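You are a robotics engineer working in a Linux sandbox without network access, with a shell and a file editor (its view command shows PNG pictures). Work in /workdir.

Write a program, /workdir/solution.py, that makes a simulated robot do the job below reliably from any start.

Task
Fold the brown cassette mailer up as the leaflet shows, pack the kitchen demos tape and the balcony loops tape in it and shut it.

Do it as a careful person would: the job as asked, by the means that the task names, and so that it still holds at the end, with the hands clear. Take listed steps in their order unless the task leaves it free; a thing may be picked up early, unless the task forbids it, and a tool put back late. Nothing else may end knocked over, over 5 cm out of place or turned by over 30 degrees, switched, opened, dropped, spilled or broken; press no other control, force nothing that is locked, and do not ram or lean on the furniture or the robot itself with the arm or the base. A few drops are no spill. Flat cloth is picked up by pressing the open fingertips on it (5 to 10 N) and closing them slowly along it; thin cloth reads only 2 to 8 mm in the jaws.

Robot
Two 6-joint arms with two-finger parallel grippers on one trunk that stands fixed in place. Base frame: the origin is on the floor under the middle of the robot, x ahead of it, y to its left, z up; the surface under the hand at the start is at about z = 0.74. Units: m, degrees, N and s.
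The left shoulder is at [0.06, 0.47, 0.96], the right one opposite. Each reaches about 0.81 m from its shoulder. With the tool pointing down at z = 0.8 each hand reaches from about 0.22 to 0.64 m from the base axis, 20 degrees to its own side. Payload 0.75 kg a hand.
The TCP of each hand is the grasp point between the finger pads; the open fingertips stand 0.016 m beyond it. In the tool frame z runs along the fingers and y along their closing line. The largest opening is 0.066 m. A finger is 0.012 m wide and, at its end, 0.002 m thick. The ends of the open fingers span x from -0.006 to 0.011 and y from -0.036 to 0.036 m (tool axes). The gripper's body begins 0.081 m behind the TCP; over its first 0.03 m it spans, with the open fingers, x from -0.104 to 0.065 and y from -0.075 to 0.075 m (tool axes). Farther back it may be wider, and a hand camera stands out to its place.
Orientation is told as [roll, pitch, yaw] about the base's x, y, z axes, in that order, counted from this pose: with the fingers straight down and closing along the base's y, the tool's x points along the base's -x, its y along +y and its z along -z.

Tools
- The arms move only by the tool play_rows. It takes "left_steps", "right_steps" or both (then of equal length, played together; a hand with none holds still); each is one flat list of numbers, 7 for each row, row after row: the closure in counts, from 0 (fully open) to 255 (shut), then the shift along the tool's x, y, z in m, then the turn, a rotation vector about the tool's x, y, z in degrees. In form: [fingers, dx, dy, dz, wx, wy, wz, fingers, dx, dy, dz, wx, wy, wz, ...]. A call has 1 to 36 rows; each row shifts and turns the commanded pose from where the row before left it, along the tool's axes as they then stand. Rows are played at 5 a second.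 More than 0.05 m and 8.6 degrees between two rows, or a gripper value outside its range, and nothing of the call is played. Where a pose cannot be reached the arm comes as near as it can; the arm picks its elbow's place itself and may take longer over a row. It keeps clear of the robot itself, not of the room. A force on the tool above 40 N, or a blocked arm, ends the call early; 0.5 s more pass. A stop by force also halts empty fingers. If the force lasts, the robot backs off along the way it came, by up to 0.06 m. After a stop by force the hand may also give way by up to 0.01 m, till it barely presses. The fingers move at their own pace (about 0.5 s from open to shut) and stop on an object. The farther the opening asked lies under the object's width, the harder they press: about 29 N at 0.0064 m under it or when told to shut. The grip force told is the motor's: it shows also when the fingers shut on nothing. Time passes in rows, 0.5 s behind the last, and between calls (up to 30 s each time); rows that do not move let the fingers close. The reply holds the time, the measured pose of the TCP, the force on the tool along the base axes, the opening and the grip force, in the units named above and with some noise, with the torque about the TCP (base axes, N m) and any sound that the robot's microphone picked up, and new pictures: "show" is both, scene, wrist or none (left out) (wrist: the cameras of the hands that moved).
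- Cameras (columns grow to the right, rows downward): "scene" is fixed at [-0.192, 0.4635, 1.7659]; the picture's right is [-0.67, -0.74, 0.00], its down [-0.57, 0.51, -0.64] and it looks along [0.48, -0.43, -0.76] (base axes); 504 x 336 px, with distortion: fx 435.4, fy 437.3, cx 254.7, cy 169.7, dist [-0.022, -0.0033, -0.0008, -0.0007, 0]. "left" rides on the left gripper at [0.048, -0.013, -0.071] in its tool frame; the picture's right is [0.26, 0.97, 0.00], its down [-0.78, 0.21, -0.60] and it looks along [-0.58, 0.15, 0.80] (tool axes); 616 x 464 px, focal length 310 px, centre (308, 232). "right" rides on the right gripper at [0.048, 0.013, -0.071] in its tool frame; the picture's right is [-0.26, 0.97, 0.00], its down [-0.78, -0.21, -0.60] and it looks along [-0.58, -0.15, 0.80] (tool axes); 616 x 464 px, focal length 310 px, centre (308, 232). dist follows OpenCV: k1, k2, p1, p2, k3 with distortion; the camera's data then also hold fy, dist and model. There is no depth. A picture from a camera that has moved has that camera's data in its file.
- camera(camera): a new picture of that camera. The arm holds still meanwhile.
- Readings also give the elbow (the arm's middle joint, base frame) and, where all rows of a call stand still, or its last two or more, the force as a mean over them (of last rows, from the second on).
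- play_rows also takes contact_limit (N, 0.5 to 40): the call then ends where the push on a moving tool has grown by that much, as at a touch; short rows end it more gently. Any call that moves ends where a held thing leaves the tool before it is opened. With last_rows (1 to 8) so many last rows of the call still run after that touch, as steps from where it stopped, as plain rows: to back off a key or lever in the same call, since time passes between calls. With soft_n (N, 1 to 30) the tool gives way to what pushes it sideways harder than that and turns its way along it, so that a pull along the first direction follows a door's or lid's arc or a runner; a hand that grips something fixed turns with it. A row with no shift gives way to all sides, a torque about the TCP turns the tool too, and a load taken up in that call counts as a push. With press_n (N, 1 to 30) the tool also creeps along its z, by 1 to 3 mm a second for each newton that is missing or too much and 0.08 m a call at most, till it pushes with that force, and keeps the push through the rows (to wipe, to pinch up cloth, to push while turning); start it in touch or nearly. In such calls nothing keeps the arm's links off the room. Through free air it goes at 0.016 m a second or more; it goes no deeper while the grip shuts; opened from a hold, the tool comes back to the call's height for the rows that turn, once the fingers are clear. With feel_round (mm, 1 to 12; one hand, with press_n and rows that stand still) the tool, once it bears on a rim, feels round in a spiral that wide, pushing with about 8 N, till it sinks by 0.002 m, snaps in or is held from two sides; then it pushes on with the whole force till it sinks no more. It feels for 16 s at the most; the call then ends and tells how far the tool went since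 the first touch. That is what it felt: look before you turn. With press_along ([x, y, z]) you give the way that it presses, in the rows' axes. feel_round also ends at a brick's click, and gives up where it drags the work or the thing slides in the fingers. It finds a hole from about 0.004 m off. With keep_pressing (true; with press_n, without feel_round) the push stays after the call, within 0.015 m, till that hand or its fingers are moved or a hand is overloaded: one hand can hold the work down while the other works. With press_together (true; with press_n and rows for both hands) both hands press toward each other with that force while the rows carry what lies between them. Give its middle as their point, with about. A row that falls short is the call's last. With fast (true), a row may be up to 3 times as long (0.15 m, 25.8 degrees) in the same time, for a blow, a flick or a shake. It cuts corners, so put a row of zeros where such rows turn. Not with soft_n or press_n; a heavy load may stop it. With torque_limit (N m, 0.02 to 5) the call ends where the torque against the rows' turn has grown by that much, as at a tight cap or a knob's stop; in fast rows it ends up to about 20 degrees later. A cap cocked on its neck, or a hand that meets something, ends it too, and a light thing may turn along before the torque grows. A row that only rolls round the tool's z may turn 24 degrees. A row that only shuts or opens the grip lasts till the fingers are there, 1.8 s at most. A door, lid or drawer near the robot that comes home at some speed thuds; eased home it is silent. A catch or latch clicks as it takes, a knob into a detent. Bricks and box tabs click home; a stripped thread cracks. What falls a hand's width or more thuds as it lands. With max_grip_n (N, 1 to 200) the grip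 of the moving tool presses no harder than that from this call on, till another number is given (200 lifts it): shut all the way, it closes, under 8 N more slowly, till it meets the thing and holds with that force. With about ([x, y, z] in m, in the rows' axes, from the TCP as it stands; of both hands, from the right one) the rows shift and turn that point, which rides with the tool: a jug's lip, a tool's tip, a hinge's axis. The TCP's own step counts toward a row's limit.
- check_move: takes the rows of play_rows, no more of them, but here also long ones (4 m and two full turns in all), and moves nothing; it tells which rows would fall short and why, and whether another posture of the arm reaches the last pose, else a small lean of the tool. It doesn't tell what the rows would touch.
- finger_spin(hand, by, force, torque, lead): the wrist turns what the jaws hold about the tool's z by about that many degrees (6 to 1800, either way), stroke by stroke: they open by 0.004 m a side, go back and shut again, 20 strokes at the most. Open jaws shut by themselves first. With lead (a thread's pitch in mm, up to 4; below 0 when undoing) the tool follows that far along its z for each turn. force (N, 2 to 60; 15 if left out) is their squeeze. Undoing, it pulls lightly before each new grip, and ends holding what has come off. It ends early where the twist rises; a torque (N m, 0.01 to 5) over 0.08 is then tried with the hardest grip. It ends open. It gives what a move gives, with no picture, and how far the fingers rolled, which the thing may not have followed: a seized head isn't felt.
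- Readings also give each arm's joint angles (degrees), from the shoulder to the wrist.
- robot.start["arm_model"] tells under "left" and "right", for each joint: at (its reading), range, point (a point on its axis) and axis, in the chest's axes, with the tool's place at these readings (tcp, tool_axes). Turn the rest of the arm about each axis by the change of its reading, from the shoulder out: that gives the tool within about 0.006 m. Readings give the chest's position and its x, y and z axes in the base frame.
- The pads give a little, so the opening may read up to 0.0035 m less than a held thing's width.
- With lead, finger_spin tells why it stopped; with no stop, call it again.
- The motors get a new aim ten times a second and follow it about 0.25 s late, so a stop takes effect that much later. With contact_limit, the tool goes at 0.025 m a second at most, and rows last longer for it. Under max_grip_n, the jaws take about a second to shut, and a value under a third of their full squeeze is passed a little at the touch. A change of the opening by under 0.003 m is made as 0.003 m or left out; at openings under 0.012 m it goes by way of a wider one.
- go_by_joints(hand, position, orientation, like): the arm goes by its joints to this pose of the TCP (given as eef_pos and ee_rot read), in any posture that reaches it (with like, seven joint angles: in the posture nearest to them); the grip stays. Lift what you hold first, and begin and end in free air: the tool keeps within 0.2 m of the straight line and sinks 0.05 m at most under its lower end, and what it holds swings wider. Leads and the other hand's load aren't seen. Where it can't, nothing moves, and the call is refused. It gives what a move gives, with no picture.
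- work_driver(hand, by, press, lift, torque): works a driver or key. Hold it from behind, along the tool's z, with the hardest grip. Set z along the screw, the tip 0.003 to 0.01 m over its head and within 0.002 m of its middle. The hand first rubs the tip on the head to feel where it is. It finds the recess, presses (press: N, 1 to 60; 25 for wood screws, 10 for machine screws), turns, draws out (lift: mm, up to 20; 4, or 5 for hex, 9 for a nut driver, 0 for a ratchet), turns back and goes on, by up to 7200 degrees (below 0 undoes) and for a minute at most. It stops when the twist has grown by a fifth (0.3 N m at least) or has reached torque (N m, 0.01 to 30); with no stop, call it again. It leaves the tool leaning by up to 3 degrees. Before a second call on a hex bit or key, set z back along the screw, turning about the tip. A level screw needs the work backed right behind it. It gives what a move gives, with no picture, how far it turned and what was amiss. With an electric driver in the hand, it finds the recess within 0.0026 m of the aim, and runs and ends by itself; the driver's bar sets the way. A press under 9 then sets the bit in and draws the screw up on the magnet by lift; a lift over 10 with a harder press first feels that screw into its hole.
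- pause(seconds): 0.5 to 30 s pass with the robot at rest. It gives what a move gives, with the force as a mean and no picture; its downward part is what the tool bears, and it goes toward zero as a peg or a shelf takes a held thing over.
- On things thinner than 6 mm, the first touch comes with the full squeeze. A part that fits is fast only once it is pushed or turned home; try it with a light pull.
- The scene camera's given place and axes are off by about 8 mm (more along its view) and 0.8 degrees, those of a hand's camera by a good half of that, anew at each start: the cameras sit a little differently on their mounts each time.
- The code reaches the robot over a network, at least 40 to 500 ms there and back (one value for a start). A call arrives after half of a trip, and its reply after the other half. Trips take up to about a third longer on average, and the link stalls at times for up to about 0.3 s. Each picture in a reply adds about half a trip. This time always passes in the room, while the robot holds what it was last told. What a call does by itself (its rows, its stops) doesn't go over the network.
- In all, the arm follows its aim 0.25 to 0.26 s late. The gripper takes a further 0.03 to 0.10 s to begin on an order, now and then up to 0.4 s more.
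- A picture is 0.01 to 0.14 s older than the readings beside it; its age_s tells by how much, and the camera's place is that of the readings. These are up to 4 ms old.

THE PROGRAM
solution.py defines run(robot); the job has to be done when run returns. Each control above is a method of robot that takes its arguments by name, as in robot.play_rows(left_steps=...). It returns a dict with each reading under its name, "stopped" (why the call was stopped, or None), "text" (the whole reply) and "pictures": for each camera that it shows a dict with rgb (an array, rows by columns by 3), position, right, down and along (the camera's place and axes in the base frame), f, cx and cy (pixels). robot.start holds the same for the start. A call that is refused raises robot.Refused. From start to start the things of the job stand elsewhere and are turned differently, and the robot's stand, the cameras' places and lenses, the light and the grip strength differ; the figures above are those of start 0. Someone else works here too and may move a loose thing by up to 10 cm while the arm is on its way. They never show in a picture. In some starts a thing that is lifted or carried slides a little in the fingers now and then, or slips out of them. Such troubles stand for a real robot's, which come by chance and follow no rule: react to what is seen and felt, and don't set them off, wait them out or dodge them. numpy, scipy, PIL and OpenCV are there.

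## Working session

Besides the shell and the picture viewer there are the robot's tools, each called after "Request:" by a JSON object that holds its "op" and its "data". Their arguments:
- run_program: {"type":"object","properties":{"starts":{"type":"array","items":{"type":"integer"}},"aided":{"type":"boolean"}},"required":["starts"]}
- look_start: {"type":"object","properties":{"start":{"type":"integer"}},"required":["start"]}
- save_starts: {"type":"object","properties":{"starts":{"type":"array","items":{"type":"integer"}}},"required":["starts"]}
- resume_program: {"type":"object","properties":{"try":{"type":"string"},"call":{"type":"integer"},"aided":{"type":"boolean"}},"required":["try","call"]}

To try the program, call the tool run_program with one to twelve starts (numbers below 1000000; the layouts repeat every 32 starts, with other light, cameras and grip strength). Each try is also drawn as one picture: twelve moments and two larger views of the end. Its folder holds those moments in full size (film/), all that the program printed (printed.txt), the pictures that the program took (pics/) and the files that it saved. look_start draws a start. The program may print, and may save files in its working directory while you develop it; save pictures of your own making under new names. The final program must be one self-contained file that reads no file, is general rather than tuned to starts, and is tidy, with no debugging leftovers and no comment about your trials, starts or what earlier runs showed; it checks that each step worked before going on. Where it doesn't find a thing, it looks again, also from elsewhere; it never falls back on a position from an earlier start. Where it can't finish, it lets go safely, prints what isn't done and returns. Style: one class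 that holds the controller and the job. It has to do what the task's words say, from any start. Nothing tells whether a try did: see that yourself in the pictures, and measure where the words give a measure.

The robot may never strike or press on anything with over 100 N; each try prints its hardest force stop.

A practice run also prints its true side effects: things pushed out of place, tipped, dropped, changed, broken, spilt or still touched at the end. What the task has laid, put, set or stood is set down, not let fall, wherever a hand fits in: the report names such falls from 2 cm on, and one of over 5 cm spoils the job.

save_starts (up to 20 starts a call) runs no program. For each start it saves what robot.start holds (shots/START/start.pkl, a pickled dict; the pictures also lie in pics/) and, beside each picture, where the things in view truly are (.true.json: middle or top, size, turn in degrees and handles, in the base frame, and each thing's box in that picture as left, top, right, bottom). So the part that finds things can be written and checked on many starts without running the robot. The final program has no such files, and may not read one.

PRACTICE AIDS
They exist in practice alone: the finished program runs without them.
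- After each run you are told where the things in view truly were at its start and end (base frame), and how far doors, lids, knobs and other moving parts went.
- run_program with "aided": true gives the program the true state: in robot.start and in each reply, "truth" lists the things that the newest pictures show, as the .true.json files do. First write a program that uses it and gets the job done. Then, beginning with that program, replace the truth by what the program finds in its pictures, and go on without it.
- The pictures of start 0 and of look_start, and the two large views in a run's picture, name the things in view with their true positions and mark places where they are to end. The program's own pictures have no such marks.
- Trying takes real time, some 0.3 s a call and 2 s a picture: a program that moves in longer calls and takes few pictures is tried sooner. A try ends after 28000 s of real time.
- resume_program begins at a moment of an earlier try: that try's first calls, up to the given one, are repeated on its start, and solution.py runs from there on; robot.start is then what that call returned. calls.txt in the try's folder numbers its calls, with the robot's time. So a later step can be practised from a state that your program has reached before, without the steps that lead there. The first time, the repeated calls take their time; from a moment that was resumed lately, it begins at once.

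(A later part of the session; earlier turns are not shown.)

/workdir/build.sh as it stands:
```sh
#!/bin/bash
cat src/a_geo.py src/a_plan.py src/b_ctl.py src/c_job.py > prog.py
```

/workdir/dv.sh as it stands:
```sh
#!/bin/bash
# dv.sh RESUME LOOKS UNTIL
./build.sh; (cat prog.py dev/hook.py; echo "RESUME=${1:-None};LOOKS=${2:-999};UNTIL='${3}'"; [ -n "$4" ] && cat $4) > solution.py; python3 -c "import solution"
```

```bash
cd /workdir && cat src/a_plan.py src/b_ctl.py
```

```text
# ---------------------------------------------------------------- the plan

TRIES = 10
# Places of the mailer (x, y, yaw in the robot's frame) at which the hands reach the work of each stage.
BACK_STATION = (312, 215, 0)
FRONT_STATION = (415, 225, -14)
EAR_STATION = (345, 195, -6)
RIGHT_STATION = (338, 125, -5)
BOX_STATION = (360, 112, -10)
# Postures of a hand as (yaw, fore, out): for the calibration views, and at the start and end of a sweep.
SURVEY = [(15, 0, 0), (0, 20, 25), (-25, -15, 30), (-45, 10, -10), (-70, 20, 15), (-90, -15, 10), (-110, 5, 35),
          (-135, -10, -5), (-160, 15, 20), (-180, -15, 15), (-150, 0, 40), (-100, 15, 30), (-60, 0, 35), (-10, 5, 40)]
EAR_POSTURES = {"left front ear": ((30, -10, 35), (0, 8, 41)), "left back ear": ((-70, 0, 48), (-5, 22, 43)),
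                "right front ear": ((-52, 6, 22), (-100, -2, 44)), "right back ear": ((-55, 30, 24), (-16, 25, 33))}
WING_POSTURES = {"left": {0: (60, -28, 50), 140: (56, 17, 62), 172: (56, 33, 62)},
                 "right": {0: (-89, -29, 43), 140: (-57, 7, 60), 168: (-57, 17, 60)}}
# While rolling a side: the finger's x, and the courses of the hand's out, fore and yaw.
SIDE_POSTURES = {"left": (-12, (30, 15, 10), (-10, -3), (50, 0)), "right": (-6, (48, 25, 13), (-3, 7), (52, 0))}


class MailerPacker:
    """The controller of both arms, and the job."""

    def __init__(self, robot):
        self.robot = robot
        self.reply = robot.start
        self.box = np.eye(4)
        self.angles = dict.fromkeys(PANELS, 0.)
        self.creased = []
        self.seated = []
        self.packed = []
        self.views = []
        self.attempt = 0
        self.clicks = 0
        self.arms = {}
        for h in SIGN:
            picture = robot.start["pictures"][h]
            u, _, v = np.linalg.svd(np.c_[picture["right"], picture["down"], picture["along"]])
            self.arms[h] = SimpleNamespace(
                base=np.eye(4), zero=np.zeros(6), tool=np.eye(4),
                mount=inv(self.reading(h)) @ pose(1000 * np.array(picture["position"]), u @ v),
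                goal=self.joints(h), command=self.reading(h), drifted=True, opening=OPEN,
                way=np.zeros(6), bias=np.zeros(6), wrench=np.zeros(6))

    # ------------------------------------------------------------ moving

    def call(self, tool, **arguments):
        try:
            self.reply = getattr(self.robot, tool)(**arguments)
        except self.robot.Refused as refusal:
            raise Setback(f"the robot refused a move: {refusal}") from refusal
        self.clicks += str(self.reply.get("heard")).count("click")

    def reading(self, h):
        axes = Rotation.from_euler("xyz", self.reply[f"{h}_ee_rot"], degrees=True).as_matrix()
        return pose(1000 * np.array(self.reply[f"{h}_eef_pos"]), axes) @ DOWN

    def joints(self, h):
        return inverse(h, self.reading(h), np.radians(np.delete(self.reply[f"{h}_joint angles"], 2)))

    def width(self, h):
        return 1000 * self.reply[f"{h}_width"]

    def tcp(self, h, q):
        """Where the TCP truly is at these joint readings, in the robot's frame."""
        arm = self.arms[h]
        return arm.base @ forward(h, q + arm.zero) @ arm.tool

    def tip(self, h, q):
        return inv(self.box) @ self.tcp(h, q) @ TIP

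    def goal(self, h):
        return self.tip(h, self.arms[h].goal)

    def solve(self, h, T, near=None, flipped=False):
        arm = self.arms[h]
        return inverse(h, inv(arm.base) @ self.box @ T @ inv(arm.tool @ TIP), near, flipped) - arm.zero

    def command(self, h, q):
        """Make q the arm's goal and return the TCP pose that has to be commanded for it."""
        arm = self.arms[h]
        arm.way = np.clip(arm.way + (q - arm.goal) / np.radians(.08), -1, 1)
        arm.goal = q
        arm.command = forward(h, q + lead(h, q, arm.way, arm.wrench) + arm.bias)
        return arm.command

    def play(self, paths, **options):
        """Play equally long lists of (pose, opening), one for each moving hand."""
        solved = {}
        for h, path in paths.items():
            q, solved[h] = self.arms[h].goal, []
            for T, _ in path:
                q = self.solve(h, T, q)
                if not in_range(q):
                    raise Setback(f"the {h} arm would pass a joint's limit")
                solved[h].append(q)
        rows, source = {h: [] for h in paths}, []
        for i in range(len(path)):
            legs = {h: (self.arms[h].command, self.command(h, solved[h][i])) for h in paths}
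            count = max(steps_between(A, B, 45, 8.3) for A, B in legs.values())
            source += [i] * count
            for h, (A, B) in legs.items():
                self.arms[h].opening = opening = paths[h][i][1]
                for k in range(count):
                    step = twist(inv(between(A, B, k / count)) @ between(A, B, (k + 1) / count))
                    rows[h].append([np.clip(255 * (1 - opening / OPEN), 0, 255), *step[:3] / 1000, *step[3:]])
        for first in range(0, len(source), 36):
            self.call("play_rows", **{f"{h}_steps": np.ravel(rows[h][first:first + 36]).tolist() for h in paths},
                      **options)
            stop = self.reply["stopped"] or next((key for key in self.reply if "out of reach" in key), None)
            if stop:
                held = {h: [(self.goal(h), arm.opening)] * len(path) for h, arm in self.arms.items()}
                self.take_stock()
                if "left the tool" not in stop:
                    raise Setback(stop)
                row = min(first + int(re.search(r"in row (\d+)", stop).group(1)), len(source) - 1)
                return self.play({h: rest[source[row]:] for h, rest in {**held, **paths}.items()}, **options)

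    def take_stock(self):
        """A stop has reset the commands of both arms to where they then were."""
        for h, arm in self.arms.items():
            arm.goal, arm.drifted = self.joints(h), True
            arm.command = forward(h, arm.goal + lead(h, arm.goal, np.zeros(6), np.zeros(6)) / 2)

    def track(self, keys, step=25, angle=6, hold=0, **options):
        """Move the hands together in straight legs through their lists of (pose, opening)."""
        paths = {h: [(self.goal(h), self.arms[h].opening)] for h in keys}
        for leg in zip(*keys.values()):
            count = max(steps_between(paths[h][-1][0], T, step, angle) for h, (T, _) in zip(keys, leg))
            for h, (T, opening) in zip(keys, leg):
                start, was = paths[h][-1]
                paths[h] += [(between(start, T, k / count), was + (opening - was) * k / count)
                             for k in range(1, count + 1)]
        self.play({h: path[1:] + path[-1:] * hold for h, path in paths.items()}, **options)

    def move(self, h, *poses, opening=None, **options):
        """Move one hand through poses; with none, it stays where it is."""
        if opening is not None:
            self.arms[h].opening = opening
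        self.track({h: [(T, self.arms[h].opening) for T in poses or [self.goal(h)]]}, **options)

    def swing(self, h, T, opening=None, flipped=False, angle=7):
        """Move a hand through free air by its joints."""
        arm = self.arms[h]
        arm.bias = np.zeros(6)
        arm.opening = arm.opening if opening is None else opening
        q = self.solve(h, T, flipped=flipped)
        if flipped or arm.goal[4] < 0 or arm.drifted:
            command = self.command(h, q)
            self.call("go_by_joints", hand=h, position=(command[:3, 3] / 1000).tolist(),
                      orientation=Rotation.from_matrix((command @ DOWN)[:3, :3]).as_euler("xyz", degrees=True).tolist(),
                      like=np.insert(np.degrees(q), 2, 0).tolist())
            arm.drifted = False
            if self.reply["stopped"]:
                self.take_stock()
                raise Setback(self.reply["stopped"])
        count = int(np.degrees(abs(q - arm.goal)).max() / 12) + 1
        while True:
            poses = [self.tip(h, between_joints) for between_joints in np.linspace(arm.goal, q, count + 1)]
            if all(steps_between(A, B, 35, angle) == 1 for A, B in zip(poses, poses[1:])):
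                return self.play({h: [(T, arm.opening) for T in poses[1:]]})
            count += 1

    def settle(self, h):
        """Correct the command until the hand stands within a millimetre of its goal."""
        arm = self.arms[h]
        for _ in range(4):
            q = self.joints(h)
            if norm((self.goal(h) - self.tip(h, q))[:3, 3]) < 1:
                return
            error = arm.goal - q
            arm.bias += np.where(np.sign(error) * arm.way > .9, .8, .4) * error
            arm.way = np.where(abs(error) > np.radians(.1), np.sign(error), arm.way)
            self.move(h, hold=1)

    def approach(self, h, *poses, **options):
        self.move(h, *poses, hold=1, **options)
        self.settle(h)

    def press(self, h, down, finger=0, fore=0):
        """From the next move on, push with these forces (N), through one fingertip or both."""
        arm = self.arms[h]
        force = self.box[:3, :3] @ [-fore, 0, -down]
        lever = self.tcp(h, arm.goal)[:3, :3] @ (TIP[:3, 3] + [0, 34 * finger, 0])
        arm.wrench = np.r_[force, np.cross(lever, force)]

    def held_up(self, h):
        """How far above its goal the hand has come to rest."""
        return (self.tip(h, self.joints(h)) - self.goal(h))[2, 3]

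    def check_grip(self, h, what, least, most):
        if not least <= self.width(h) <= most:
            raise Setback(f"the {h} hand does not hold {what}: it is {self.width(h):.1f} mm open")

    def let_go(self):
        """Open both hands where they are and draw them out along their fingers."""
        for h in SIGN:
            self.press(h, 0)
            start, opening = self.goal(h), min(max(self.width(h) + 14, 22), OPEN)
            if start[2, 3] < 220:
                for T in (start, back(start, 45), shift(0, 20 * SIGN[h], 40) @ back(start, 70)):
                    with suppress(Setback):
                        self.move(h, T, opening=opening, step=15, hold=2, max_grip_n=200)

    # ------------------------------------------------------------ seeing

    def view(self, h, picture=None):
        if picture is None:
            self.move(h, hold=1, show="wrist")
            picture = self.reply["pictures"][h]
        view = SimpleNamespace(hand=h, joints=self.joints(h), opening=self.width(h), focal=picture["f"],
                               centre=np.array([picture["cx"], picture["cy"]]))
        view.camera = self.tcp(h, view.joints) @ self.arms[h].mount
        read_colours(view, picture["rgb"])
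        return view

    def go_to_lookout(self, h):
        """Bring a hand to its own side of the mailer, high up, with its camera on it."""
        x, y = self.box[:2, 3]
        point = (np.clip(x - 10, 290, 400), y + 135) if h == "left" else (np.clip(x - 10, 290, 330), min(y - 135, 0))
        self.swing(h, inv(self.box) @ aim(h, (*point, TABLE + 255), -90, 0, 20 if h == "left" else 8), OPEN)

    def search_box(self, views, angles):
        """The mailer's rough place anywhere on the table."""
        bodies = solids(np.eye(4), angles)

        def score(x):
            return overlap(views, "card", [body @ place(*x).T for body in bodies])

        grid = [(x, y, yaw) for x in range(230, 500, 35) for y in range(-110, 340, 35) for yaw in range(-48, 49, 16)]
        found = [climb(score, x, (16, 16, 8)) for x in sorted(grid, key=score)[-4:]]
        return place(*max(found, key=lambda item: item[1])[0])

    def fit_box(self, views, box, changed):
        """Fit the mailer's place and angles, from a place near by and for any angle of the changed creases."""
        angles = dict(self.angles)
        for _ in range(2):
            bodies = solids(np.eye(4), angles)
            x, _ = climb(lambda x: overlap(views, "card", [body @ place(*x).T for body in bodies]),
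                         (*box[:2, 3], yaw_of(box)), (8, 8, 4), 3)
            box = place(*x)
            for name in changed:
                angles.update(max(states(name), key=lambda state: overlap(views, "card", solids(box, angles | state))
                                  - .3 * sum(abs(angle - self.angles[part]) for part, angle in state.items())))
        slack = {name: 3 for name in PANELS if angles[name]} | dict.fromkeys(changed, 12)
        if angles["lid"] == 90:
            del slack["lid"]  # A shut lid has no edge of its own in the silhouette.
        return fit_outline(views, box, angles, (20, 20, 10), (1.2, 1.2, 1.2, .25, .25, .25), slack, (9, 5, 3))

    def locate(self, views, changed):
        self.views = views
        fits = [self.fit_box(views, self.box, changed)]
        if fits[0].quality < .7:
            rough = self.search_box(views, self.angles)
            fits += [self.fit_box(views, rough, creases) for creases in (changed, (*WALLS_UP, *changed))]
        return max(fits, key=lambda fit: fit.quality)

    def look(self, changed=()):
        """Measure the mailer's place and angles with both hand cameras."""
        for h in sorted(SIGN, key=lambda h: self.goal(h)[2, 3]):
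            self.go_to_lookout(h)
        fit = self.locate([self.view(h) for h in SIGN], changed)
        if fit.quality < .6 or norm((fit.box - self.box)[:3, 3]) > 40:
            self.box = fit.box
            for h in SIGN:
                self.go_to_lookout(h)
                self.move(h, shift(-15, 25 * SIGN[h], 15) @ self.goal(h), hold=1)
            fit = self.locate([self.view(h) for h in SIGN], changed)
        if fit.quality < .4:
            raise Setback("the mailer is not to be seen")
        self.box, self.angles = fit.box, fit.angles

    def survey(self, h):
        """Pictures of the flat blank from many postures of one arm."""
        self.swing(OTHER[h], inv(self.box) @ aim(OTHER[h], (300, -400 * SIGN[h], 1010)))
        views, heights = [], (130, 170, 120, 190, 150)
        for i, (yaw, fore, out) in enumerate(SURVEY):
            T = aim(h, (0, 0, 0), yaw, fore, out)
            gaze, height = T[:3, :3] @ [-.33, .15 * SIGN[h], 1], heights[i % len(heights)]
            target = (self.box @ [25, 35 * SIGN[h], 0, 1])[:3]
            camera = target + gaze / gaze[2] * (height + 85)
            T[:3, 3] = camera - T[:3, :3] @ (self.arms[h].mount - TIP)[:3, 3]
            T[0, 3] = np.clip(T[0, 3], 280, 460)
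            try:
                q = self.solve(h, inv(self.box) @ T)
            except Setback:
                continue
            if in_range(q, 8) and q[4] > .35 and q[2] > .55 and len(views) < 10:
                self.swing(h, inv(self.box) @ T, (OPEN, 50, OPEN, 35, OPEN, 20)[len(views) % 6])
                views.append(self.view(h))
        return views

    def calibrate(self):
        """Find each arm's joint errors and its camera's mount, with the flat blank as the target."""
        self.box = self.search_box([self.view(h, self.robot.start["pictures"][h]) for h in SIGN], self.angles)
        for _ in range(3):
            for h in SIGN:
                self.go_to_lookout(h)
            self.box = self.search_box([self.view(h) for h in SIGN], self.angles)
            views = self.survey("left") + self.survey("right")
            if self.adjust(views):
                return
        raise Setback("the cameras could not be calibrated on the blank")

    def adjust(self, views):
        """Fit both arms and the blank's place to the views; tell whether they agree."""
        for h, arm in self.arms.items():
            arm.mount = fit_mount([view for view in views if view.hand == h], arm.mount)
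        bodies, good = solids(np.eye(4), self.angles), []
        for view in views:
            view.camera = self.tcp(view.hand, view.joints) @ self.arms[view.hand].mount
            x, _ = climb(lambda x: overlap([view], "card", [body @ place(*x).T for body in bodies]),
                         (*self.box[:2, 3], yaw_of(self.box)), (16, 16, 6))
            fit = fit_outline([view], place(*x), self.angles, [1e-3] * 3, (30, 30, 30, 6, 6, 6), {}, (16, 8, 4, 3))
            if fit.quality > .6 and fit.hits > 80:
                view.seen = inv(fit.box) @ fit.cameras[0]
                spread = 2.25 * inv(fit.information[3:, 3:]) + np.diag([.3] * 3 + [.06] * 3) ** 2
                view.weight = np.linalg.cholesky(inv(spread)).T
                good.append(view)
        slack, rough = np.r_[np.tile([3] * 6 + [3] * 3 + [.17] * 3 + [2, 2, 1], 2), 50, 50, 20], self.box

        def apply(x):
            x = x * slack
            for arm, part in zip(self.arms.values(), (x[:15], x[15:30])):
                arm.zero, arm.tool, arm.base = np.radians(part[:6]), from_twist(part[6:12]), shift(*part[12:])
            self.box = rough @ shift(*x[30:32]) @ turn(z=x[32])

        def residuals(x):
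            apply(x)
            return np.concatenate([view.weight @ twist(inv(self.box @ view.seen) @ self.tcp(view.hand, view.joints)
                                                       @ self.arms[view.hand].mount) for view in good] + [x])

        if min(sum(view.hand == h for view in good) for h in SIGN) < 5:
            return False
        result = least_squares(residuals, np.zeros(33), loss="soft_l1", f_scale=2)
        agree = np.sqrt(np.mean(result.fun[:-33] ** 2)) < 2.5
        apply(result.x * agree)
        return agree
```

```bash
cd /workdir && cat src/a_geo.py
```

```text
"""Fold the cassette mailer, pack both tapes in it and shut it.

Lengths are in mm and angles in degrees; joint vectors are in radians. Unless it says otherwise, a hand's
pose is that of the point between its fingertips, in the mailer's frame: origin under the middle of the base,
x toward the lid, y to the left, z up.
"""
import re
from contextlib import suppress
from functools import partial
from types import SimpleNamespace

import cv2
import numpy as np
from numpy.linalg import inv, norm
from scipy.ndimage import gaussian_filter, map_coordinates
from scipy.optimize import least_squares
from scipy.spatial.transform import Rotation

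SIGN = {"left": 1, "right": -1}
OTHER = {"left": "right", "right": "left"}
TABLE = 740
OPEN = 66


# ---------------------------------------------------------------- poses

def sin(angle):
    return np.sin(np.radians(angle))


def cos(angle):
    return np.cos(np.radians(angle))


def pose(point, axes=np.eye(3)):
    T = np.eye(4)
    T[:3, :3], T[:3, 3] = axes, point[:3]
    return T


def shift(x=0, y=0, z=0):
    return pose((x, y, z))


def turn(x=0, y=0, z=0, about=(0, 0, 0)):
    """Rotation by a rotation vector about a point."""
    R = cv2.Rodrigues(np.radians([x, y, z], dtype=float))[0]
    return pose(about - R @ about, R)


def from_twist(v):
    return shift(*v[:3]) @ turn(*v[3:])


def twist(T):
    return np.r_[T[:3, 3], Rotation.from_matrix(T[:3, :3]).as_rotvec(degrees=True)]


def between(A, B, t):
    return A @ from_twist(t * twist(inv(A) @ B))


def steps_between(A, B, length, angle):
    """How many steps of at most this length and angle lead from A to B."""
    v = twist(inv(A) @ B)
    return int(max(norm(v[:3]) / length, norm(v[3:]) / angle)) + 1


def up(T, distance):
    return shift(z=distance) @ T


def back(T, distance):
    return T @ shift(z=-distance)


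def place(x, y, yaw):
    """A pose on the table, in the robot's frame."""
    return shift(x, y, TABLE) @ turn(z=yaw)


def yaw_of(T):
    return np.degrees(np.arctan2(T[1, 0], T[0, 0]))


DOWN = np.diag([-1., 1, -1, 1])


def aim(h, point, yaw=0, fore=0, out=0):
    """Hand h at a point, leaning toward the robot by fore and to its own side by out; yaw is mirrored too."""
    s = SIGN[h]
    return pose(point) @ turn(-s * out, -fore) @ turn(z=s * yaw) @ DOWN


def by_finger(T, opening, finger):
    """The hand's pose when the tip of one finger (+1 or -1 along the tool's y) is at T."""
    return T @ shift(y=-finger * (opening / 2 + 1))


# ---------------------------------------------------------------- arms

TIP = shift(3.6, 0, 16)
JOINT_POINTS = np.array([[60, 470, 912], [60, 470, 960], [119.6, 470, 1260], [119.6, 470, 1460],
                         [119.6, 470, 1560], [119.6, 470, 1664.7], [119.6, 470, 1759.8]])
JOINT_RANGE = np.radians([[-175, 175], [-104, 70], [2, 178], [-175, 175], [-105, 126], [-175, 175]])
LINK_MASSES = (.7, .7, .9)
# How far each joint trails its command, in degrees: for each N m of the arm's weight, through friction, and
# for each N m of an outer load.
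SAG = np.array([0, .16, .07, .5, .1, 0])
FRICTION = np.array([.14, .6, .4, .08, .22, .2])
FRICTION_PER_WEIGHT = np.array([0, .04, 0, 0, 0, 0])
GIVE = np.array([.43, .2, .2, .6, .3, 1])


def linkage(h, q):
    """Points and axes of the joints, and the TCP's pose, in the robot's frame."""
    s = SIGN[h]
    T, points, axes = np.eye(4), [], []
    for point, axis, angle in zip(JOINT_POINTS * [1, s, 1], [(0, 0, -s), (0, 1, 0), (0, 1, 0), (0, 0, -s),
                                                             (0, 1, 0), (0, 0, -s)], np.degrees(q)):
        T = T @ turn(*np.multiply(axis, angle), about=point)
        points.append(T[:3, :3] @ point + T[:3, 3])
        axes.append(T[:3, :3] @ axis)
    return np.array(points), np.array(axes), T @ pose(JOINT_POINTS[6] * [1, s, 1])


def forward(h, q):
    return linkage(h, q)[2]


def wrap(angle):
    return (angle + np.pi) % (2 * np.pi) - np.pi


def inverse(h, T, near=None, flipped=False):
    """Joints for a TCP pose: those nearest to near, else those with the wrist bent the given way."""
    s = SIGN[h]
    wrist = T[:3, 3] - 199.8 * T[:3, 2] - JOINT_POINTS[1] * [1, s, 1]
    upper, fore, crank = np.hypot(59.6, 300), 300, np.arctan2(59.6, 300)
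    c = (wrist @ wrist - upper ** 2 - fore ** 2) / (2 * upper * fore)
    if abs(c) > 1:
        raise Setback(f"the {h} hand does not reach")
    azimuth, elbow = np.arctan2(wrist[1], wrist[0]), np.arccos(c)
    pitch = np.arctan2(norm(wrist[:2]), wrist[2]) - np.arctan2(fore * np.sin(elbow), upper + fore * c)
    M = (turn(z=np.degrees(azimuth)) @ turn(y=np.degrees(pitch + elbow)))[:3, :3].T @ T[:3, :3]
    both = [np.array([-s * azimuth, pitch - crank, elbow + crank, -s * np.arctan2(k * M[1, 2], k * M[0, 2]),
                      k * np.arctan2(norm(M[:2, 2]), M[2, 2]), -s * np.arctan2(k * M[2, 1], -k * M[2, 0])])
            for k in (1, -1)]
    if near is None:
        return both[flipped]
    return min((near + wrap(q - near) for q in both), key=lambda q: abs(q - near).sum())


def in_range(q, margin=0):
    return (abs(q - JOINT_RANGE.mean(1)) <= np.ptp(JOINT_RANGE, axis=1) / 2 - np.radians(margin)).all()


def lead(h, q, way, wrench):
    """What to add to the joints so that they get to q, moving this way and exerting this wrench."""
    points, axes, T = linkage(h, q)
    centres = (points[2], points[4], back(T, 100)[:3, 3])
    weight = sum(mass * (np.cross(centre - points, [0, 0, -9.8]) * axes).sum(1) * (np.arange(6) <= joint)
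                 for mass, centre, joint in zip(LINK_MASSES, centres, (1, 2, 5))) / 1000
    load = (np.cross(axes, T[:3, 3] - points) @ wrench[:3] + axes @ wrench[3:]) / 1000
    loaded = np.ones(6)
    loaded[1:3] = .3 + .7 * np.clip(abs(1 - load[1:3] / weight[1:3]), 0, 1)
    return np.radians(-SAG * weight + loaded * way * (FRICTION + FRICTION_PER_WEIGHT * abs(weight)) + GIVE * load)


# ---------------------------------------------------------------- the mailer

CARD = 3


def blank():
    """Each panel of the flat blank: its parent, a point on its crease, the crease's axis and its outline."""
    round_end = [(212, 67.5), (244, 67), (254, 64), (260.5, 56.7), (263.3, 47)]
    panels = {
        "base": (None, (0, 0), (0, 0), [(-52.5, -83.3), (52.5, -83.3), (52.5, 83.3), (-52.5, 83.3)]),
        "front": ("base", (-52.5, 0), (0, 1), [(-52.5, 80), (-110, 80), (-110, -80), (-52.5, -80)]),
        "back": ("base", (52.5, 0), (0, -1), [(52.5, -80), (110.5, -80), (110.5, 80), (52.5, 80)]),
        "lid": ("back", (110.5, 0), (0, -1), [(110.5, -72), (212, -72), (212, 72), (110.5, 72)]),
        "flap": ("lid", (212, 0), (0, -1), [(x, -y) for x, y in round_end] + round_end[::-1])}
    ear = [(55.5, 80), (108.5, 80), (106.5, 103), (92.5, 126.8), (58.5, 126.8), (55.5, 122)]
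    wing = [(112.5, 72), (204, 72), (188.3, 120), (157, 120), (139.3, 109.8), (125.3, 97.5), (115.5, 84)]
    for h, s in SIGN.items():
        for name, parent, crease, outline in (
                ("front ear", "front", 80, [(-x, y) for x, y in ear]),
                ("back ear", "back", 80, ear),
                ("outer", "base", 83.3, [(-54, 83.3), (54, 83.3), (54, 141.2), (-54, 141.2)]),
                ("top", f"{h} outer", 141.2, [(-49.5, 141.2), (49.5, 141.2), (49.5, 148.1), (-49.5, 148.1)]),
                ("inner", f"{h} top", 148.1, [(-49.5, 148.1), (49.5, 148.1), (47, 203), (-47, 203)]),
                ("wing", "lid", 72, wing)):
            panels[f"{h} {name}"] = (parent, (0, s * crease), (s, 0), [(x, s * y) for x, y in outline])
    return panels


PANELS = blank()
SIDE_PARTS = ("outer", "top", "inner")
# The angles that a side's three creases take on as it is pushed up and rolled over.
ROLLING = np.array([[0, 0, 0], [30, 7, 6], [55, 11, 9], [78, 18, 13], [90, 32, 16], [90, 68, 22], [90, 85, 32],
                    [90, 90, 48], [90, 90, 70], [90, 90, 90]])
# The angles at which a side comes to rest: flat, lifted, raised, sprung back from rolling, and locked.
SIDE_STATES = [(0, 0, 0), (10, 1, 0), (30, 6, 2), (51, 30, 2), (51, 30, 30), (51, 47, 35), (51, 47, 68), (90, 90, 90)]
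WALLS_UP = {"front": 90, "back": 90}


def folded(angles):
    """Where each panel lies at these crease angles, as a move from its place in the flat blank."""
    frames = {"base": np.eye(4)}
    for name, (parent, point, axis, _) in PANELS.items():
        if parent:
            angle = angles.get(name, 0)
            frames[name] = frames[parent]
            if angle:
                frames[name] = frames[name] @ turn(axis[0] * angle, axis[1] * angle, about=(*point, CARD / 2))
    return frames


def spot(panel, angles, x, y, z=0):
    """Where a point of the flat blank lies at these angles; z = 0 is the panel's outer face."""
    return (folded(angles)[panel] @ [x, y, z, 1])[:3]


def clamp(panel, angles, x, y, heading, face):
    """A grip on both faces of a panel, the fingers pointing along heading in the flat blank."""
    along, closing = np.array([cos(heading), sin(heading), 0]), np.array([0, 0, face])
    return folded(angles)[panel] @ pose((x, y, CARD / 2), np.c_[np.cross(closing, along), closing, along])


def side_angles(h, total):
    return {f"{h} {part}": np.interp(total, ROLLING.sum(1), ROLLING[:, i]) for i, part in enumerate(SIDE_PARTS)}


def states(name):
    """The angles that a crease may have come to; an outer wall's crease stands for its whole side."""
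    if "outer" in name:
        return [{name.replace("outer", part): a for part, a in zip(SIDE_PARTS, state)} for state in SIDE_STATES]
    return [{name: angle} for angle in ([*range(0, 77, 4), 90] if name == "lid" else range(0, 121, 4))]


def rim_samples(spacing=4):
    """Points all round each panel: the panel's number, the point on both faces, and the rim's direction."""
    owner, points, directions = [], [], []
    for number, (*_, outline) in enumerate(PANELS.values()):
        for a, b in zip(np.array(outline), np.roll(outline, 1, 0)):
            count = max(1, int(norm(b - a) / spacing))
            for t in (np.arange(count) + .5) / count:
                owner.append(number)
                points.append([[*(a + t * (b - a)), z, 1] for z in (0, CARD)])
                directions.append([*(b - a) / norm(b - a), 0, 0])
    return np.array(owner), np.array(points), np.array(directions)


RIM_OWNER, RIM_POINTS, RIM_DIRECTIONS = rim_samples()
PRISMS = [np.array([(x, y, z, 1) for x, y in outline for z in (0, CARD)]) for *_, outline in PANELS.values()]


def solids(box, angles):
    return [prism @ (box @ frame).T for prism, frame in zip(PRISMS, folded(angles).values())]


TAPE = np.array([109, 17, 70])
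TAPES = {"kitchen demos tape": "orange", "balcony loops tape": "blue"}


# ---------------------------------------------------------------- pictures

def project(view, points):
    """Pixels of points given in the camera's frame."""
    return view.focal * points[..., :2] / np.maximum(points[..., 2:3], 1) + view.centre


def read_colours(view, rgb):
    """Take the light's cast from the grey table, and mark card, tapes and the dark robot in the picture."""
    rgb = gaussian_filter(rgb.astype(np.float32), (.8, .8, 0)) + 1
    red, yellow = np.log(rgb[..., 0] / rgb[..., 1]), np.log(rgb[..., 1] / rgb[..., 2])
    bright = rgb.max(-1)
    grey = (bright > 60) & (abs(red) < .12) & (abs(yellow) < .22)
    cast = np.median(red[grey]), np.median(yellow[grey])
    red, yellow = red - cast[0], yellow - cast[1]
    view.light = np.median(bright[grey])
    view.grey = rgb.mean(-1)
    view.warmth = (rgb[..., 0] - np.exp(sum(cast)) * rgb[..., 2]) / view.light
    dark = (bright < .36 * view.light) & (abs(red + yellow) < .35) | (bright < .15 * view.light)
    view.dark = cv2.dilate(dark.astype(np.uint8), np.ones((5, 5)))
    marks = {"card": (red > .1) & (yellow > .17), "blue": (red < -.25) & (yellow < -.35),
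             "orange": (red > .5) & (yellow > .4) & (bright * (1 - np.exp(-red)) > .22 * view.light)}
    tapes = cv2.morphologyEx(np.uint8((marks["blue"] | marks["orange"]) & ~dark), cv2.MORPH_OPEN, np.ones((5, 5)))
    unknown = {"card": dark | (cv2.dilate(tapes, np.ones((23, 23))) > 0), "blue": dark, "orange": dark}
    view.marks = {name: cv2.resize(np.float32(np.where(unknown[name], 0, 2 * mark - 1)), None, fx=.5, fy=.5,
                                   interpolation=cv2.INTER_AREA) for name, mark in marks.items()}


def silhouette(view, camera, bodies, shape, scale=1):
    """The mask of convex bodies as a camera at this pose sees them."""
    mask, T = np.zeros(shape, np.uint8), inv(camera).T
    for body in bodies:
        corners = np.clip(project(view, body @ T) * scale - .5, -2000, 2000)
        cv2.fillConvexPoly(mask, cv2.convexHull(np.round(16 * corners).astype(np.int32)), 1, shift=4)
    return mask


def overlap(views, colour, bodies):
    """Pixels of this colour less pixels of other colours under the bodies' silhouette."""
    return sum(cv2.sumElems(view.marks[colour] * silhouette(view, view.camera, bodies, view.marks[colour].shape, .5))[0]
               for view in views)


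def climb(score, x, steps, rounds=4):
    """Pattern search for the highest score, halving the steps in each round."""
    x, steps = np.array(x, float), np.diag(steps).astype(float)
    best = score(x)
    for _ in range(rounds):
        improved = True
        while improved:
            improved = False
            for step in (*steps, *-steps):
                value = score(x + step)
                if value > best:
                    x, best, improved = x + step, value, True
        steps /= 2
    return x, best


def sample(image, pixels):
    return map_coordinates(image, [pixels[..., 1] - .5, pixels[..., 0] - .5], order=1, mode="nearest")


def inside(image, pixels, margin):
    return ((pixels > margin) & (pixels < np.array(image.shape[::-1]) - margin)).all(-1)


def colour_patch(views, colour, plane, half, size):
    """The patch of a colour that is most nearly of this size, if it lies in a plane, up to half from its origin.

    Returns its pose in the plane, with x along it, and how far its length and width are off.
    """
    x, y = np.meshgrid(np.arange(-half[0], half[0] + 1), np.arange(-half[1], half[1] + 1))
    points, mask = np.stack([x, y, 0 * x, 1 + 0 * x], -1) @ plane.T, np.zeros(x.shape, np.uint8)
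    for view in views:
        pixels = project(view, points @ inv(view.camera).T) / 2
        mask |= inside(view.marks[colour], pixels, 0) & (sample(view.marks[colour], pixels) > 0)
    mask = cv2.morphologyEx(np.pad(mask, 9), cv2.MORPH_CLOSE, np.ones((9, 9)))
    patches = [(np.eye(4), -np.array(size))]
    for contour in cv2.findContours(mask, cv2.RETR_EXTERNAL, cv2.CHAIN_APPROX_NONE)[0]:
        centre, (a, b), angle = cv2.minAreaRect(contour)
        if cv2.contourArea(contour) > .5 * a * b:
            yaw = (angle + 90 * (b > a) + 90) % 180 - 90
            patches.append((shift(*np.array(centre) - half - 9) @ turn(z=yaw), np.array([max(a, b), min(a, b)]) - size))
    return min(patches, key=lambda patch: abs(patch[1]) @ [1, .3])


def image_normals(view, points, directions):
    along = project(view, points + .1 * directions) - project(view, points)
    return along[:, ::-1] * [-1, 1] / (norm(along, axis=1)[:, None] + 1e-9)


def steepest_fall(image, pixels, normals, reach):
    """Where the image falls most along each normal, and by how much."""
    offsets = np.arange(-reach - 2.5, reach + 2.6, .5)
    profile = sample(image, pixels[:, None] + offsets[:, None] * normals[:, None])
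    fall = profile[:, :-4] - profile[:, 4:]
    rows, peak = np.arange(len(fall))[:, None], fall[:, 3:-3].argmax(1)[:, None] + 3 + np.arange(-3, 4)
    weights = np.maximum(fall[rows, peak], 0) ** 2 + 1e-12
    offset = (offsets[2:-2][peak] * weights).sum(1) / weights.sum(1)
    return pixels + offset[:, None] * normals, fall[rows, peak][:, 3]


def card_edges(view, camera, box, angles, reach):
    """Pair the points of the mailer's silhouette with the card's edges near them in the picture."""
    mask = silhouette(view, camera, solids(box, angles), view.warmth.shape)
    frames = (inv(camera) @ box @ np.array(list(folded(angles).values())))[RIM_OWNER]
    points = np.einsum("nij,nfj->nfi", frames, RIM_POINTS)
    normals = image_normals(view, points[:, 0], np.einsum("nij,nj->ni", frames, RIM_DIRECTIONS))
    index, normals = np.tile(np.arange(len(points)), 2), np.r_[normals, -normals]
    both = project(view, points)[index]
    face = np.einsum("nfi,ni->nf", both, normals).argmax(1)
    pixels = both[np.arange(len(face)), face]
    keep = inside(mask, pixels, reach + 3) & (points[index, 0, 2] > 30)
    for distance in (2.5, 6):
        keep &= sample(mask, pixels + distance * normals) == 0
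    keep &= sample(view.dark, pixels + 2 * normals) == 0
    index, face, pixels, normals = index[keep], face[keep], pixels[keep], normals[keep]
    targets, fall = steepest_fall(view.warmth, pixels, normals, reach)
    found = (fall > .05) & (sample(view.dark, targets + 2 * normals) == 0)
    return SimpleNamespace(owner=RIM_OWNER[index[found]], points=RIM_POINTS[index, face][found],
                           targets=targets[found], normals=normals[found], sought=len(index))


def fit_outline(views, box, angles, box_slack, camera_slack, angle_slack, reaches):
    """Adjust the box's place, the cameras and the named angles until the silhouettes lie on the card's edges."""
    slack = np.r_[box_slack, np.tile(camera_slack, len(views)), list(angle_slack.values())]

    def state(x):
        x = x * slack
        cameras = [view.camera @ from_twist(x[3 + 6 * i:9 + 6 * i]) for i, view in enumerate(views)]
        bent = {name: angles[name] + d for name, d in zip(angle_slack, x[3 + 6 * len(views):])}
        return cameras, box @ shift(x[0], x[1]) @ turn(z=x[2]), {**angles, **bent}

    def misses(x):
        cameras, placed, bent = state(x)
        frames = placed @ np.array(list(folded(bent).values()))
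        return np.concatenate([
            ((project(view, np.einsum("nij,nj->ni", (inv(camera) @ frames)[e.owner], e.points)) - e.targets)
             * e.normals).sum(1) for view, camera, e in zip(views, cameras, edges)])

    def residuals(x):
        d = misses(x) / scale
        return np.r_[np.sign(d) * np.sqrt(np.log1p(d ** 2)), 2 * x]

    x = np.zeros(len(slack))
    for reach in reaches:
        cameras, placed, bent = state(x)
        edges, scale = [card_edges(*pair, placed, bent, reach) for pair in zip(views, cameras)], max(.8, reach / 4)
        result = least_squares(residuals, x, max_nfev=12, xtol=1e-3, ftol=1e-4)
        x = result.x
    hits = (abs(misses(x)) < 1.5).sum()
    cameras, placed, bent = state(x)
    return SimpleNamespace(cameras=cameras, box=placed, angles=bent, hits=hits,
                           quality=hits / max(sum(e.sought for e in edges), 60),
                           information=result.jac.T @ result.jac / np.outer(slack, slack))


def finger_rims(opening):
    """Points, directions and outward directions of the fingers' edges that a hand's camera sees (TCP frame)."""
    rims = []
    for k in (1, -1):
        for s in range(3, 44, 3):
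            rims.append([(-1.21 - .364 * s, k * (opening / 2 - .06 + .101 * s), 16 - s), (-.364, .101 * k, -1),
                         (-1, -k, 0)])
            if s < 32:
                rims.append([(8.48 + .203 * s, k * (opening / 2 + 2.11 + .43 * s), 16 - s), (.203, .43 * k, -1),
                             (1, k, 0)])
        rims += [[(x, k * opening / 2, 16), (1, 0, 0), (0, -k, 1)] for x in (0, 2, 4, 6)]
    return np.array(rims, float).transpose(1, 0, 2)


def fit_mount(views, mount):
    """Where a hand's camera sits on the hand, from the fingers' edges in its pictures."""
    slack = np.r_[[6] * 3, [.9] * 3]

    def seen(x, points):
        T = inv(mount) @ from_twist(x * slack)
        return points @ T[:3, :3].T + T[:3, 3]

    def residuals(x):
        return np.concatenate([((project(view, seen(x, points)) - targets) * normals).sum(1)
                               for view, points, targets, normals in edges] + [x])

    x = np.zeros(6)
    for reach in (22, 10, 4, 3):
        edges = []
        for view in views:
            points, directions, outward = finger_rims(view.opening)
            near = seen(x, points)
            pixels, normals = project(view, near), image_normals(view, near, seen(x, points + directions) - near)
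            normals *= np.sign(((project(view, seen(x, points + .1 * outward)) - pixels) * normals).sum(1))[:, None]
            rough, _ = steepest_fall(-np.minimum(view.grey, .65 * view.light), pixels, normals, reach)
            targets, rise = steepest_fall(-view.grey, rough, normals, 1)
            keep = (inside(view.grey, pixels, 5) & (rise > .1 * view.light)
                    & (sample(view.grey, targets - 3 * normals) < .45 * view.light))
            edges.append((view, points[keep], targets[keep], normals[keep]))
        x = least_squares(residuals, x, loss="cauchy", f_scale=max(.7, reach / 5)).x
    return inv(from_twist(x * slack)) @ mount


class Setback(Exception):
    """A step did not go as planned."""
```

```bash
cd /workdir && cat dev/hook.py; cat lg.sh; cat dev/ed.py; cat dev/x1.py
```

```text
# ================= development hook
import pickle, time
np.set_printoptions(precision=1, suppress=True, linewidth=200)
NAMES={'front wall':'front','back wall':'back','lid':'lid','tuck flap':'flap',**{f'{s} {n}':f'{s} {k}' for s in SIGN for n,k in(('front ear','front ear'),('back ear','back ear'),('outer wall','outer'),('wall top','top'),('inner wall','inner'),('lid wing','wing'))}}
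def short(n): return ''.join(w[0] for w in n.split()) if ' ' in n else n[:2]
class Stop(Exception): pass
class Dev(MailerPacker):
    def __init__(s,robot):
        s.n=0;s.seen=[];s.truth={};s.skip=0;s.looks=0
        if RESUME:
            s.__dict__.update(pickle.load(open(f'/workdir/runs/{RESUME[0]}/s{RESUME[1]}.pkl','rb')));s.robot=robot;s.reply={**s.reply,**robot.start};s.clicks=0;s.creased=getattr(s,'creased',[]);s.seated=getattr(s,'seated',['right'] if FIRST==5 else ['right','left'] if FIRST>5 else []);s.skip=1;s.looks=0
        else: super().__init__(robot)
    def call(s,tool,**a):
        s.n+=1;super().call(tool,**a)
        if s.reply.get('stopped'): print(' ',s.n,'STOP',s.reply['stopped'][:80])
        if s.reply.get('heard'): print(' ',s.n,'heard',s.reply['heard'])
        for t in s.reply.get('truth',[]): s.truth[t['name']]=t
    def view(s,h,picture=None):
        v=super().view(h,picture);p=picture or s.reply['pictures'][h]
        s.seen.append(dict(n=s.n,hand=h,joints=v.joints,opening=v.opening,focal=v.focal,centre=v.centre,camera=v.camera,png=cv2.imencode('.png',p['rgb'])[1]));return v
    def mark(s):
        pickle.dump({k:({x:y for x,y in v.items() if x!='pictures'} if k=='reply' else v) for k,v in s.__dict__.items() if k not in('robot','seen','views')},open(f's{s.n}.pkl','wb'))
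    def true_state(s):
        m=s.truth.get('brown cassette mailer')
        return (place(1000*m['centre'][0],1000*m['centre'][1],m['yaw']+90) if m else None),{NAMES[n[22:]]:t['now'] for n,t in s.truth.items() if n[22:] in NAMES}
    def calibrate(s):
        if not RESUME: super().calibrate()
    def adjust(s,views):
        prior=pickle.dumps((s.box,s.arms));t=time.process_time();ok=super().adjust(views)
        pickle.dump((prior,s.seen[-len(views):],s.true_state()),open(f'cal{s.n}.pkl','wb'))
        print(s.n,'CAL',ok,'good',[sum(hasattr(v,'seen') and v.hand==h for v in views) for h in SIGN],'cpu %.0f'%(time.process_time()-t),*[np.degrees(a.zero) for a in s.arms.values()]);return ok
    def locate(s,views,changed):
        t=time.process_time();fit=super().locate(views,changed);s.fit=(fit.quality,fit.hits,time.process_time()-t)
        pickle.dump((s.box,dict(s.angles),changed,s.seen[-len(views):],s.true_state(),list(s.packed)),open(f'look{s.n}.pkl','wb'));return fit
    def look(s,changed=()):
        if s.skip:
            s.skip=0;s.views=[s.view(h) for h in SIGN if FIRST in(6,7,0)];return
        s.truth={};super().look(changed);B,A=s.true_state()
        print(f"{s.n} t{s.reply['clock']:.0f} box {s.box[0,3]:.0f},{s.box[1,3]:.0f},{yaw_of(s.box):.0f}",'' if B is None else f'e{twist(inv(B)@s.box)[[0,1,5]]}',f'q{s.fit[0]:.2f} c{s.fit[2]:.0f}',
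              ' '.join(f"{short(k)}={v:.0f}"+(f"/{A[k]:.0f}" if k in A else '') for k,v in s.angles.items() if k in changed or 'outer' in str(changed) and k.startswith(changed[-1][:4]) and k[-3:] in('top','ner') or abs(v-A.get(k,v))>5))
        s.mark();s.looks+=1
        if s.looks>=LOOKS: raise Stop
    def find_tape(s,name):
        k=len(s.seen);s.truth={};T=super().find_tape(name);t=s.truth.get(name);pickle.dump((name,s.seen[k:],t),open(f'tape{s.n}.pkl','wb'))
        print(' ',s.n,name,T[:2,3],'%.1f'%yaw_of(T),t and (t['centre'],t['yaw']+90));return T
    def centre_tape(s,name,offset,top):
        t=s.truth.get(name);B=s.true_state()[0];print('  centre',offset,t and ((inv(B)@[*np.array(t['centre'])*1000,1])[:3],t['yaw']-yaw_of(B),t['tilt']),colour_patch(s.views,TAPES[name],s.box@shift(z=top),(52,76),TAPE[::2])[1]);super().centre_tape(name,offset,top)
        t=s.truth.get(name)
    def pack_tape(s,name):
        if s.packed: s.where(s.packed[-1])
        super().pack_tape(name)
    def crease_flap(s): s.where(s.packed[-1]);super().crease_flap()
    def where(s,name):
        t=s.truth.get(name);B=s.true_state()[0];top=3+17*len(s.packed);P,e=colour_patch(s.views,TAPES[name],s.box@shift(z=top),(52,76),TAPE[::2]);print('  lies',P[:2,3],'%.0f'%yaw_of(P),e,t and B is not None and (inv(B)@[*np.array(t['centre'])*1000,1])[:3])
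    def held_up(s,h):
        d=super().held_up(h);print('  held up %.1f'%d);return d
    def succeeds(s,*a):
        ok=super().succeeds(*a);s.bad=getattr(s,'bad',0)+(not ok)
        if s.bad>3 or s.attempt>5: s.look(a[1] if len(a)>1 else ());raise Stop
        return ok
    def attain(s,done,step,changed):
        if UNTIL and getattr(step,'func',step).__name__==UNTIL: raise Stop
        super().attain(done,step,changed)
def run(robot):
    import contextlib
    with open('log.txt','w',buffering=1) as f,contextlib.redirect_stdout(f):
        try: Dev(robot).run()
        except Stop: print('stopped by hook')
    L=open('log.txt').read().splitlines();print(sum('Setback' in l for l in L),'setbacks;',L[-1][:100])
FIRST=0
_st=MailerPacker.stages
Dev.stages=lambda s:list(_st(s))[FIRST:]
def _sq(s):
    MailerPacker.square_walls(s);s.truth={};s.move('left',hold=1,show='scene');A=s.true_state()[1];print('  squared',*[f'{short(k)}={A[k]:.0f}' for k in('front','back','left back ear','left front ear') if k in A])
Dev.square_walls=_sq
def _cs(s,h):
    n=s.n;MailerPacker.close_side(s,h);print('  close_side calls',s.n-n)
Dev.close_side=_cs
#!/bin/bash
# lg.sh run [from line] [lines]
for d in runs/$1*; do echo "== $d"; tail -n +${2:-1} $(find $d -name log.txt) | cut -c1-190 | head -${3:-99}; done
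import sys,glob
def rep(old,new):
    hits=[f for f in glob.glob('/workdir/src/*.py') if old in open(f).read()]
    assert len(hits)==1,(hits,old)
    s=open(hits[0]).read();assert s.count(old)==1,(s.count(old),old)
    open(hits[0],'w').write(s.replace(old,new))
def redef(name,new):
    """replace a function or method by name"""
    import re
    for f in glob.glob('/workdir/src/*.py'):
        s=open(f).read();m=re.search(r'^( *)def %s\(.*?(?=\n+(?:\1(?:def |# ---)|[^ \n])|\n*\Z)'%name,s,re.S|re.M)
        if m:
            open(f,'w').write(s[:m.start()]+new.strip('\n')+s[m.end():]);return
    raise KeyError(name)

WATCH=('left outer','left top','left inner','left back ear','left front ear','back','front');HAND='left';FROM=0
_call=Dev.call
def call(s,tool,**a):
    import inspect
    names=[f.function for f in inspect.stack(0)]
    on=s.n>=FROM-1 and tool=='play_rows' and 'look' not in names and any(k in names for k in STEPS)
    if on: a['show']='both';s.truth={}
    _call(s,tool,**a)
    if on:
        B,A=s.true_state();w=[n for n in names if n not in('call','play','track','move','approach','attain','succeeds','run')][0]
        print(s.n,w,'w%.1f'%s.width(HAND),'tip',s.tip(HAND,s.joints(HAND))[:3,3],'err',(s.tip(HAND,s.joints(HAND))-s.goal(HAND))[:3,3],'F',np.round(s.reply[HAND+'_wrist_force']),
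              '' if B is None else twist(inv(s.box)@B)[[0,1,5]],' '.join(f'{short(k)}={A[k]:.0f}' for k in WATCH if k in A))
Dev.call=call
```

```bash
cd /workdir && ls runs | tr '\n' ' '; ./dv.sh None 45; tail -2 solution.py; nproc
```

```text
003_start2 004_start2 005_start2 006_start2 007_start2 008_start2 009_start2 010_start13 010_start2 010_start5 010_start8 011_start2 012_start2 013_start2 014_start2 015_start2 016_start2 017_start2 018_start2 019_start2 020_start2 021_start2 022_start2 023_start2 024_start2 025_start2 026_start2 027_start2 028_start2 029_start2 030_start2 031_start2 032_start2 033_start2 034_start2 035_start2 036_start2 037_start2 038_start2 039_start2 040_start2 041_start2 042_start2 043_start2 044_start2 045_start2 046_start2 047_start2 048_start2 049_start2 050_start2 050_start5 051_start2 052_start16 052_start23 052_start5 052_start7 053_start11 053_start16 053_start23 053_start29 053_start5 053_start7 054_start7 055_start11 055_start14 055_start16 055_start20 055_start7 056_start32 056_start35 056_start42 056_start53 056_start57 056_start58 057_start53 058_start53 059_start53 060_start53 061_start53 062_start53 063_start53 064_start53 065_start53 066_start53 067_start53 068_start53 069_start53 070_start53 071_start53 Dev.close_side=_cs
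RESUME=None;LOOKS=45;UNTIL=''
2
```

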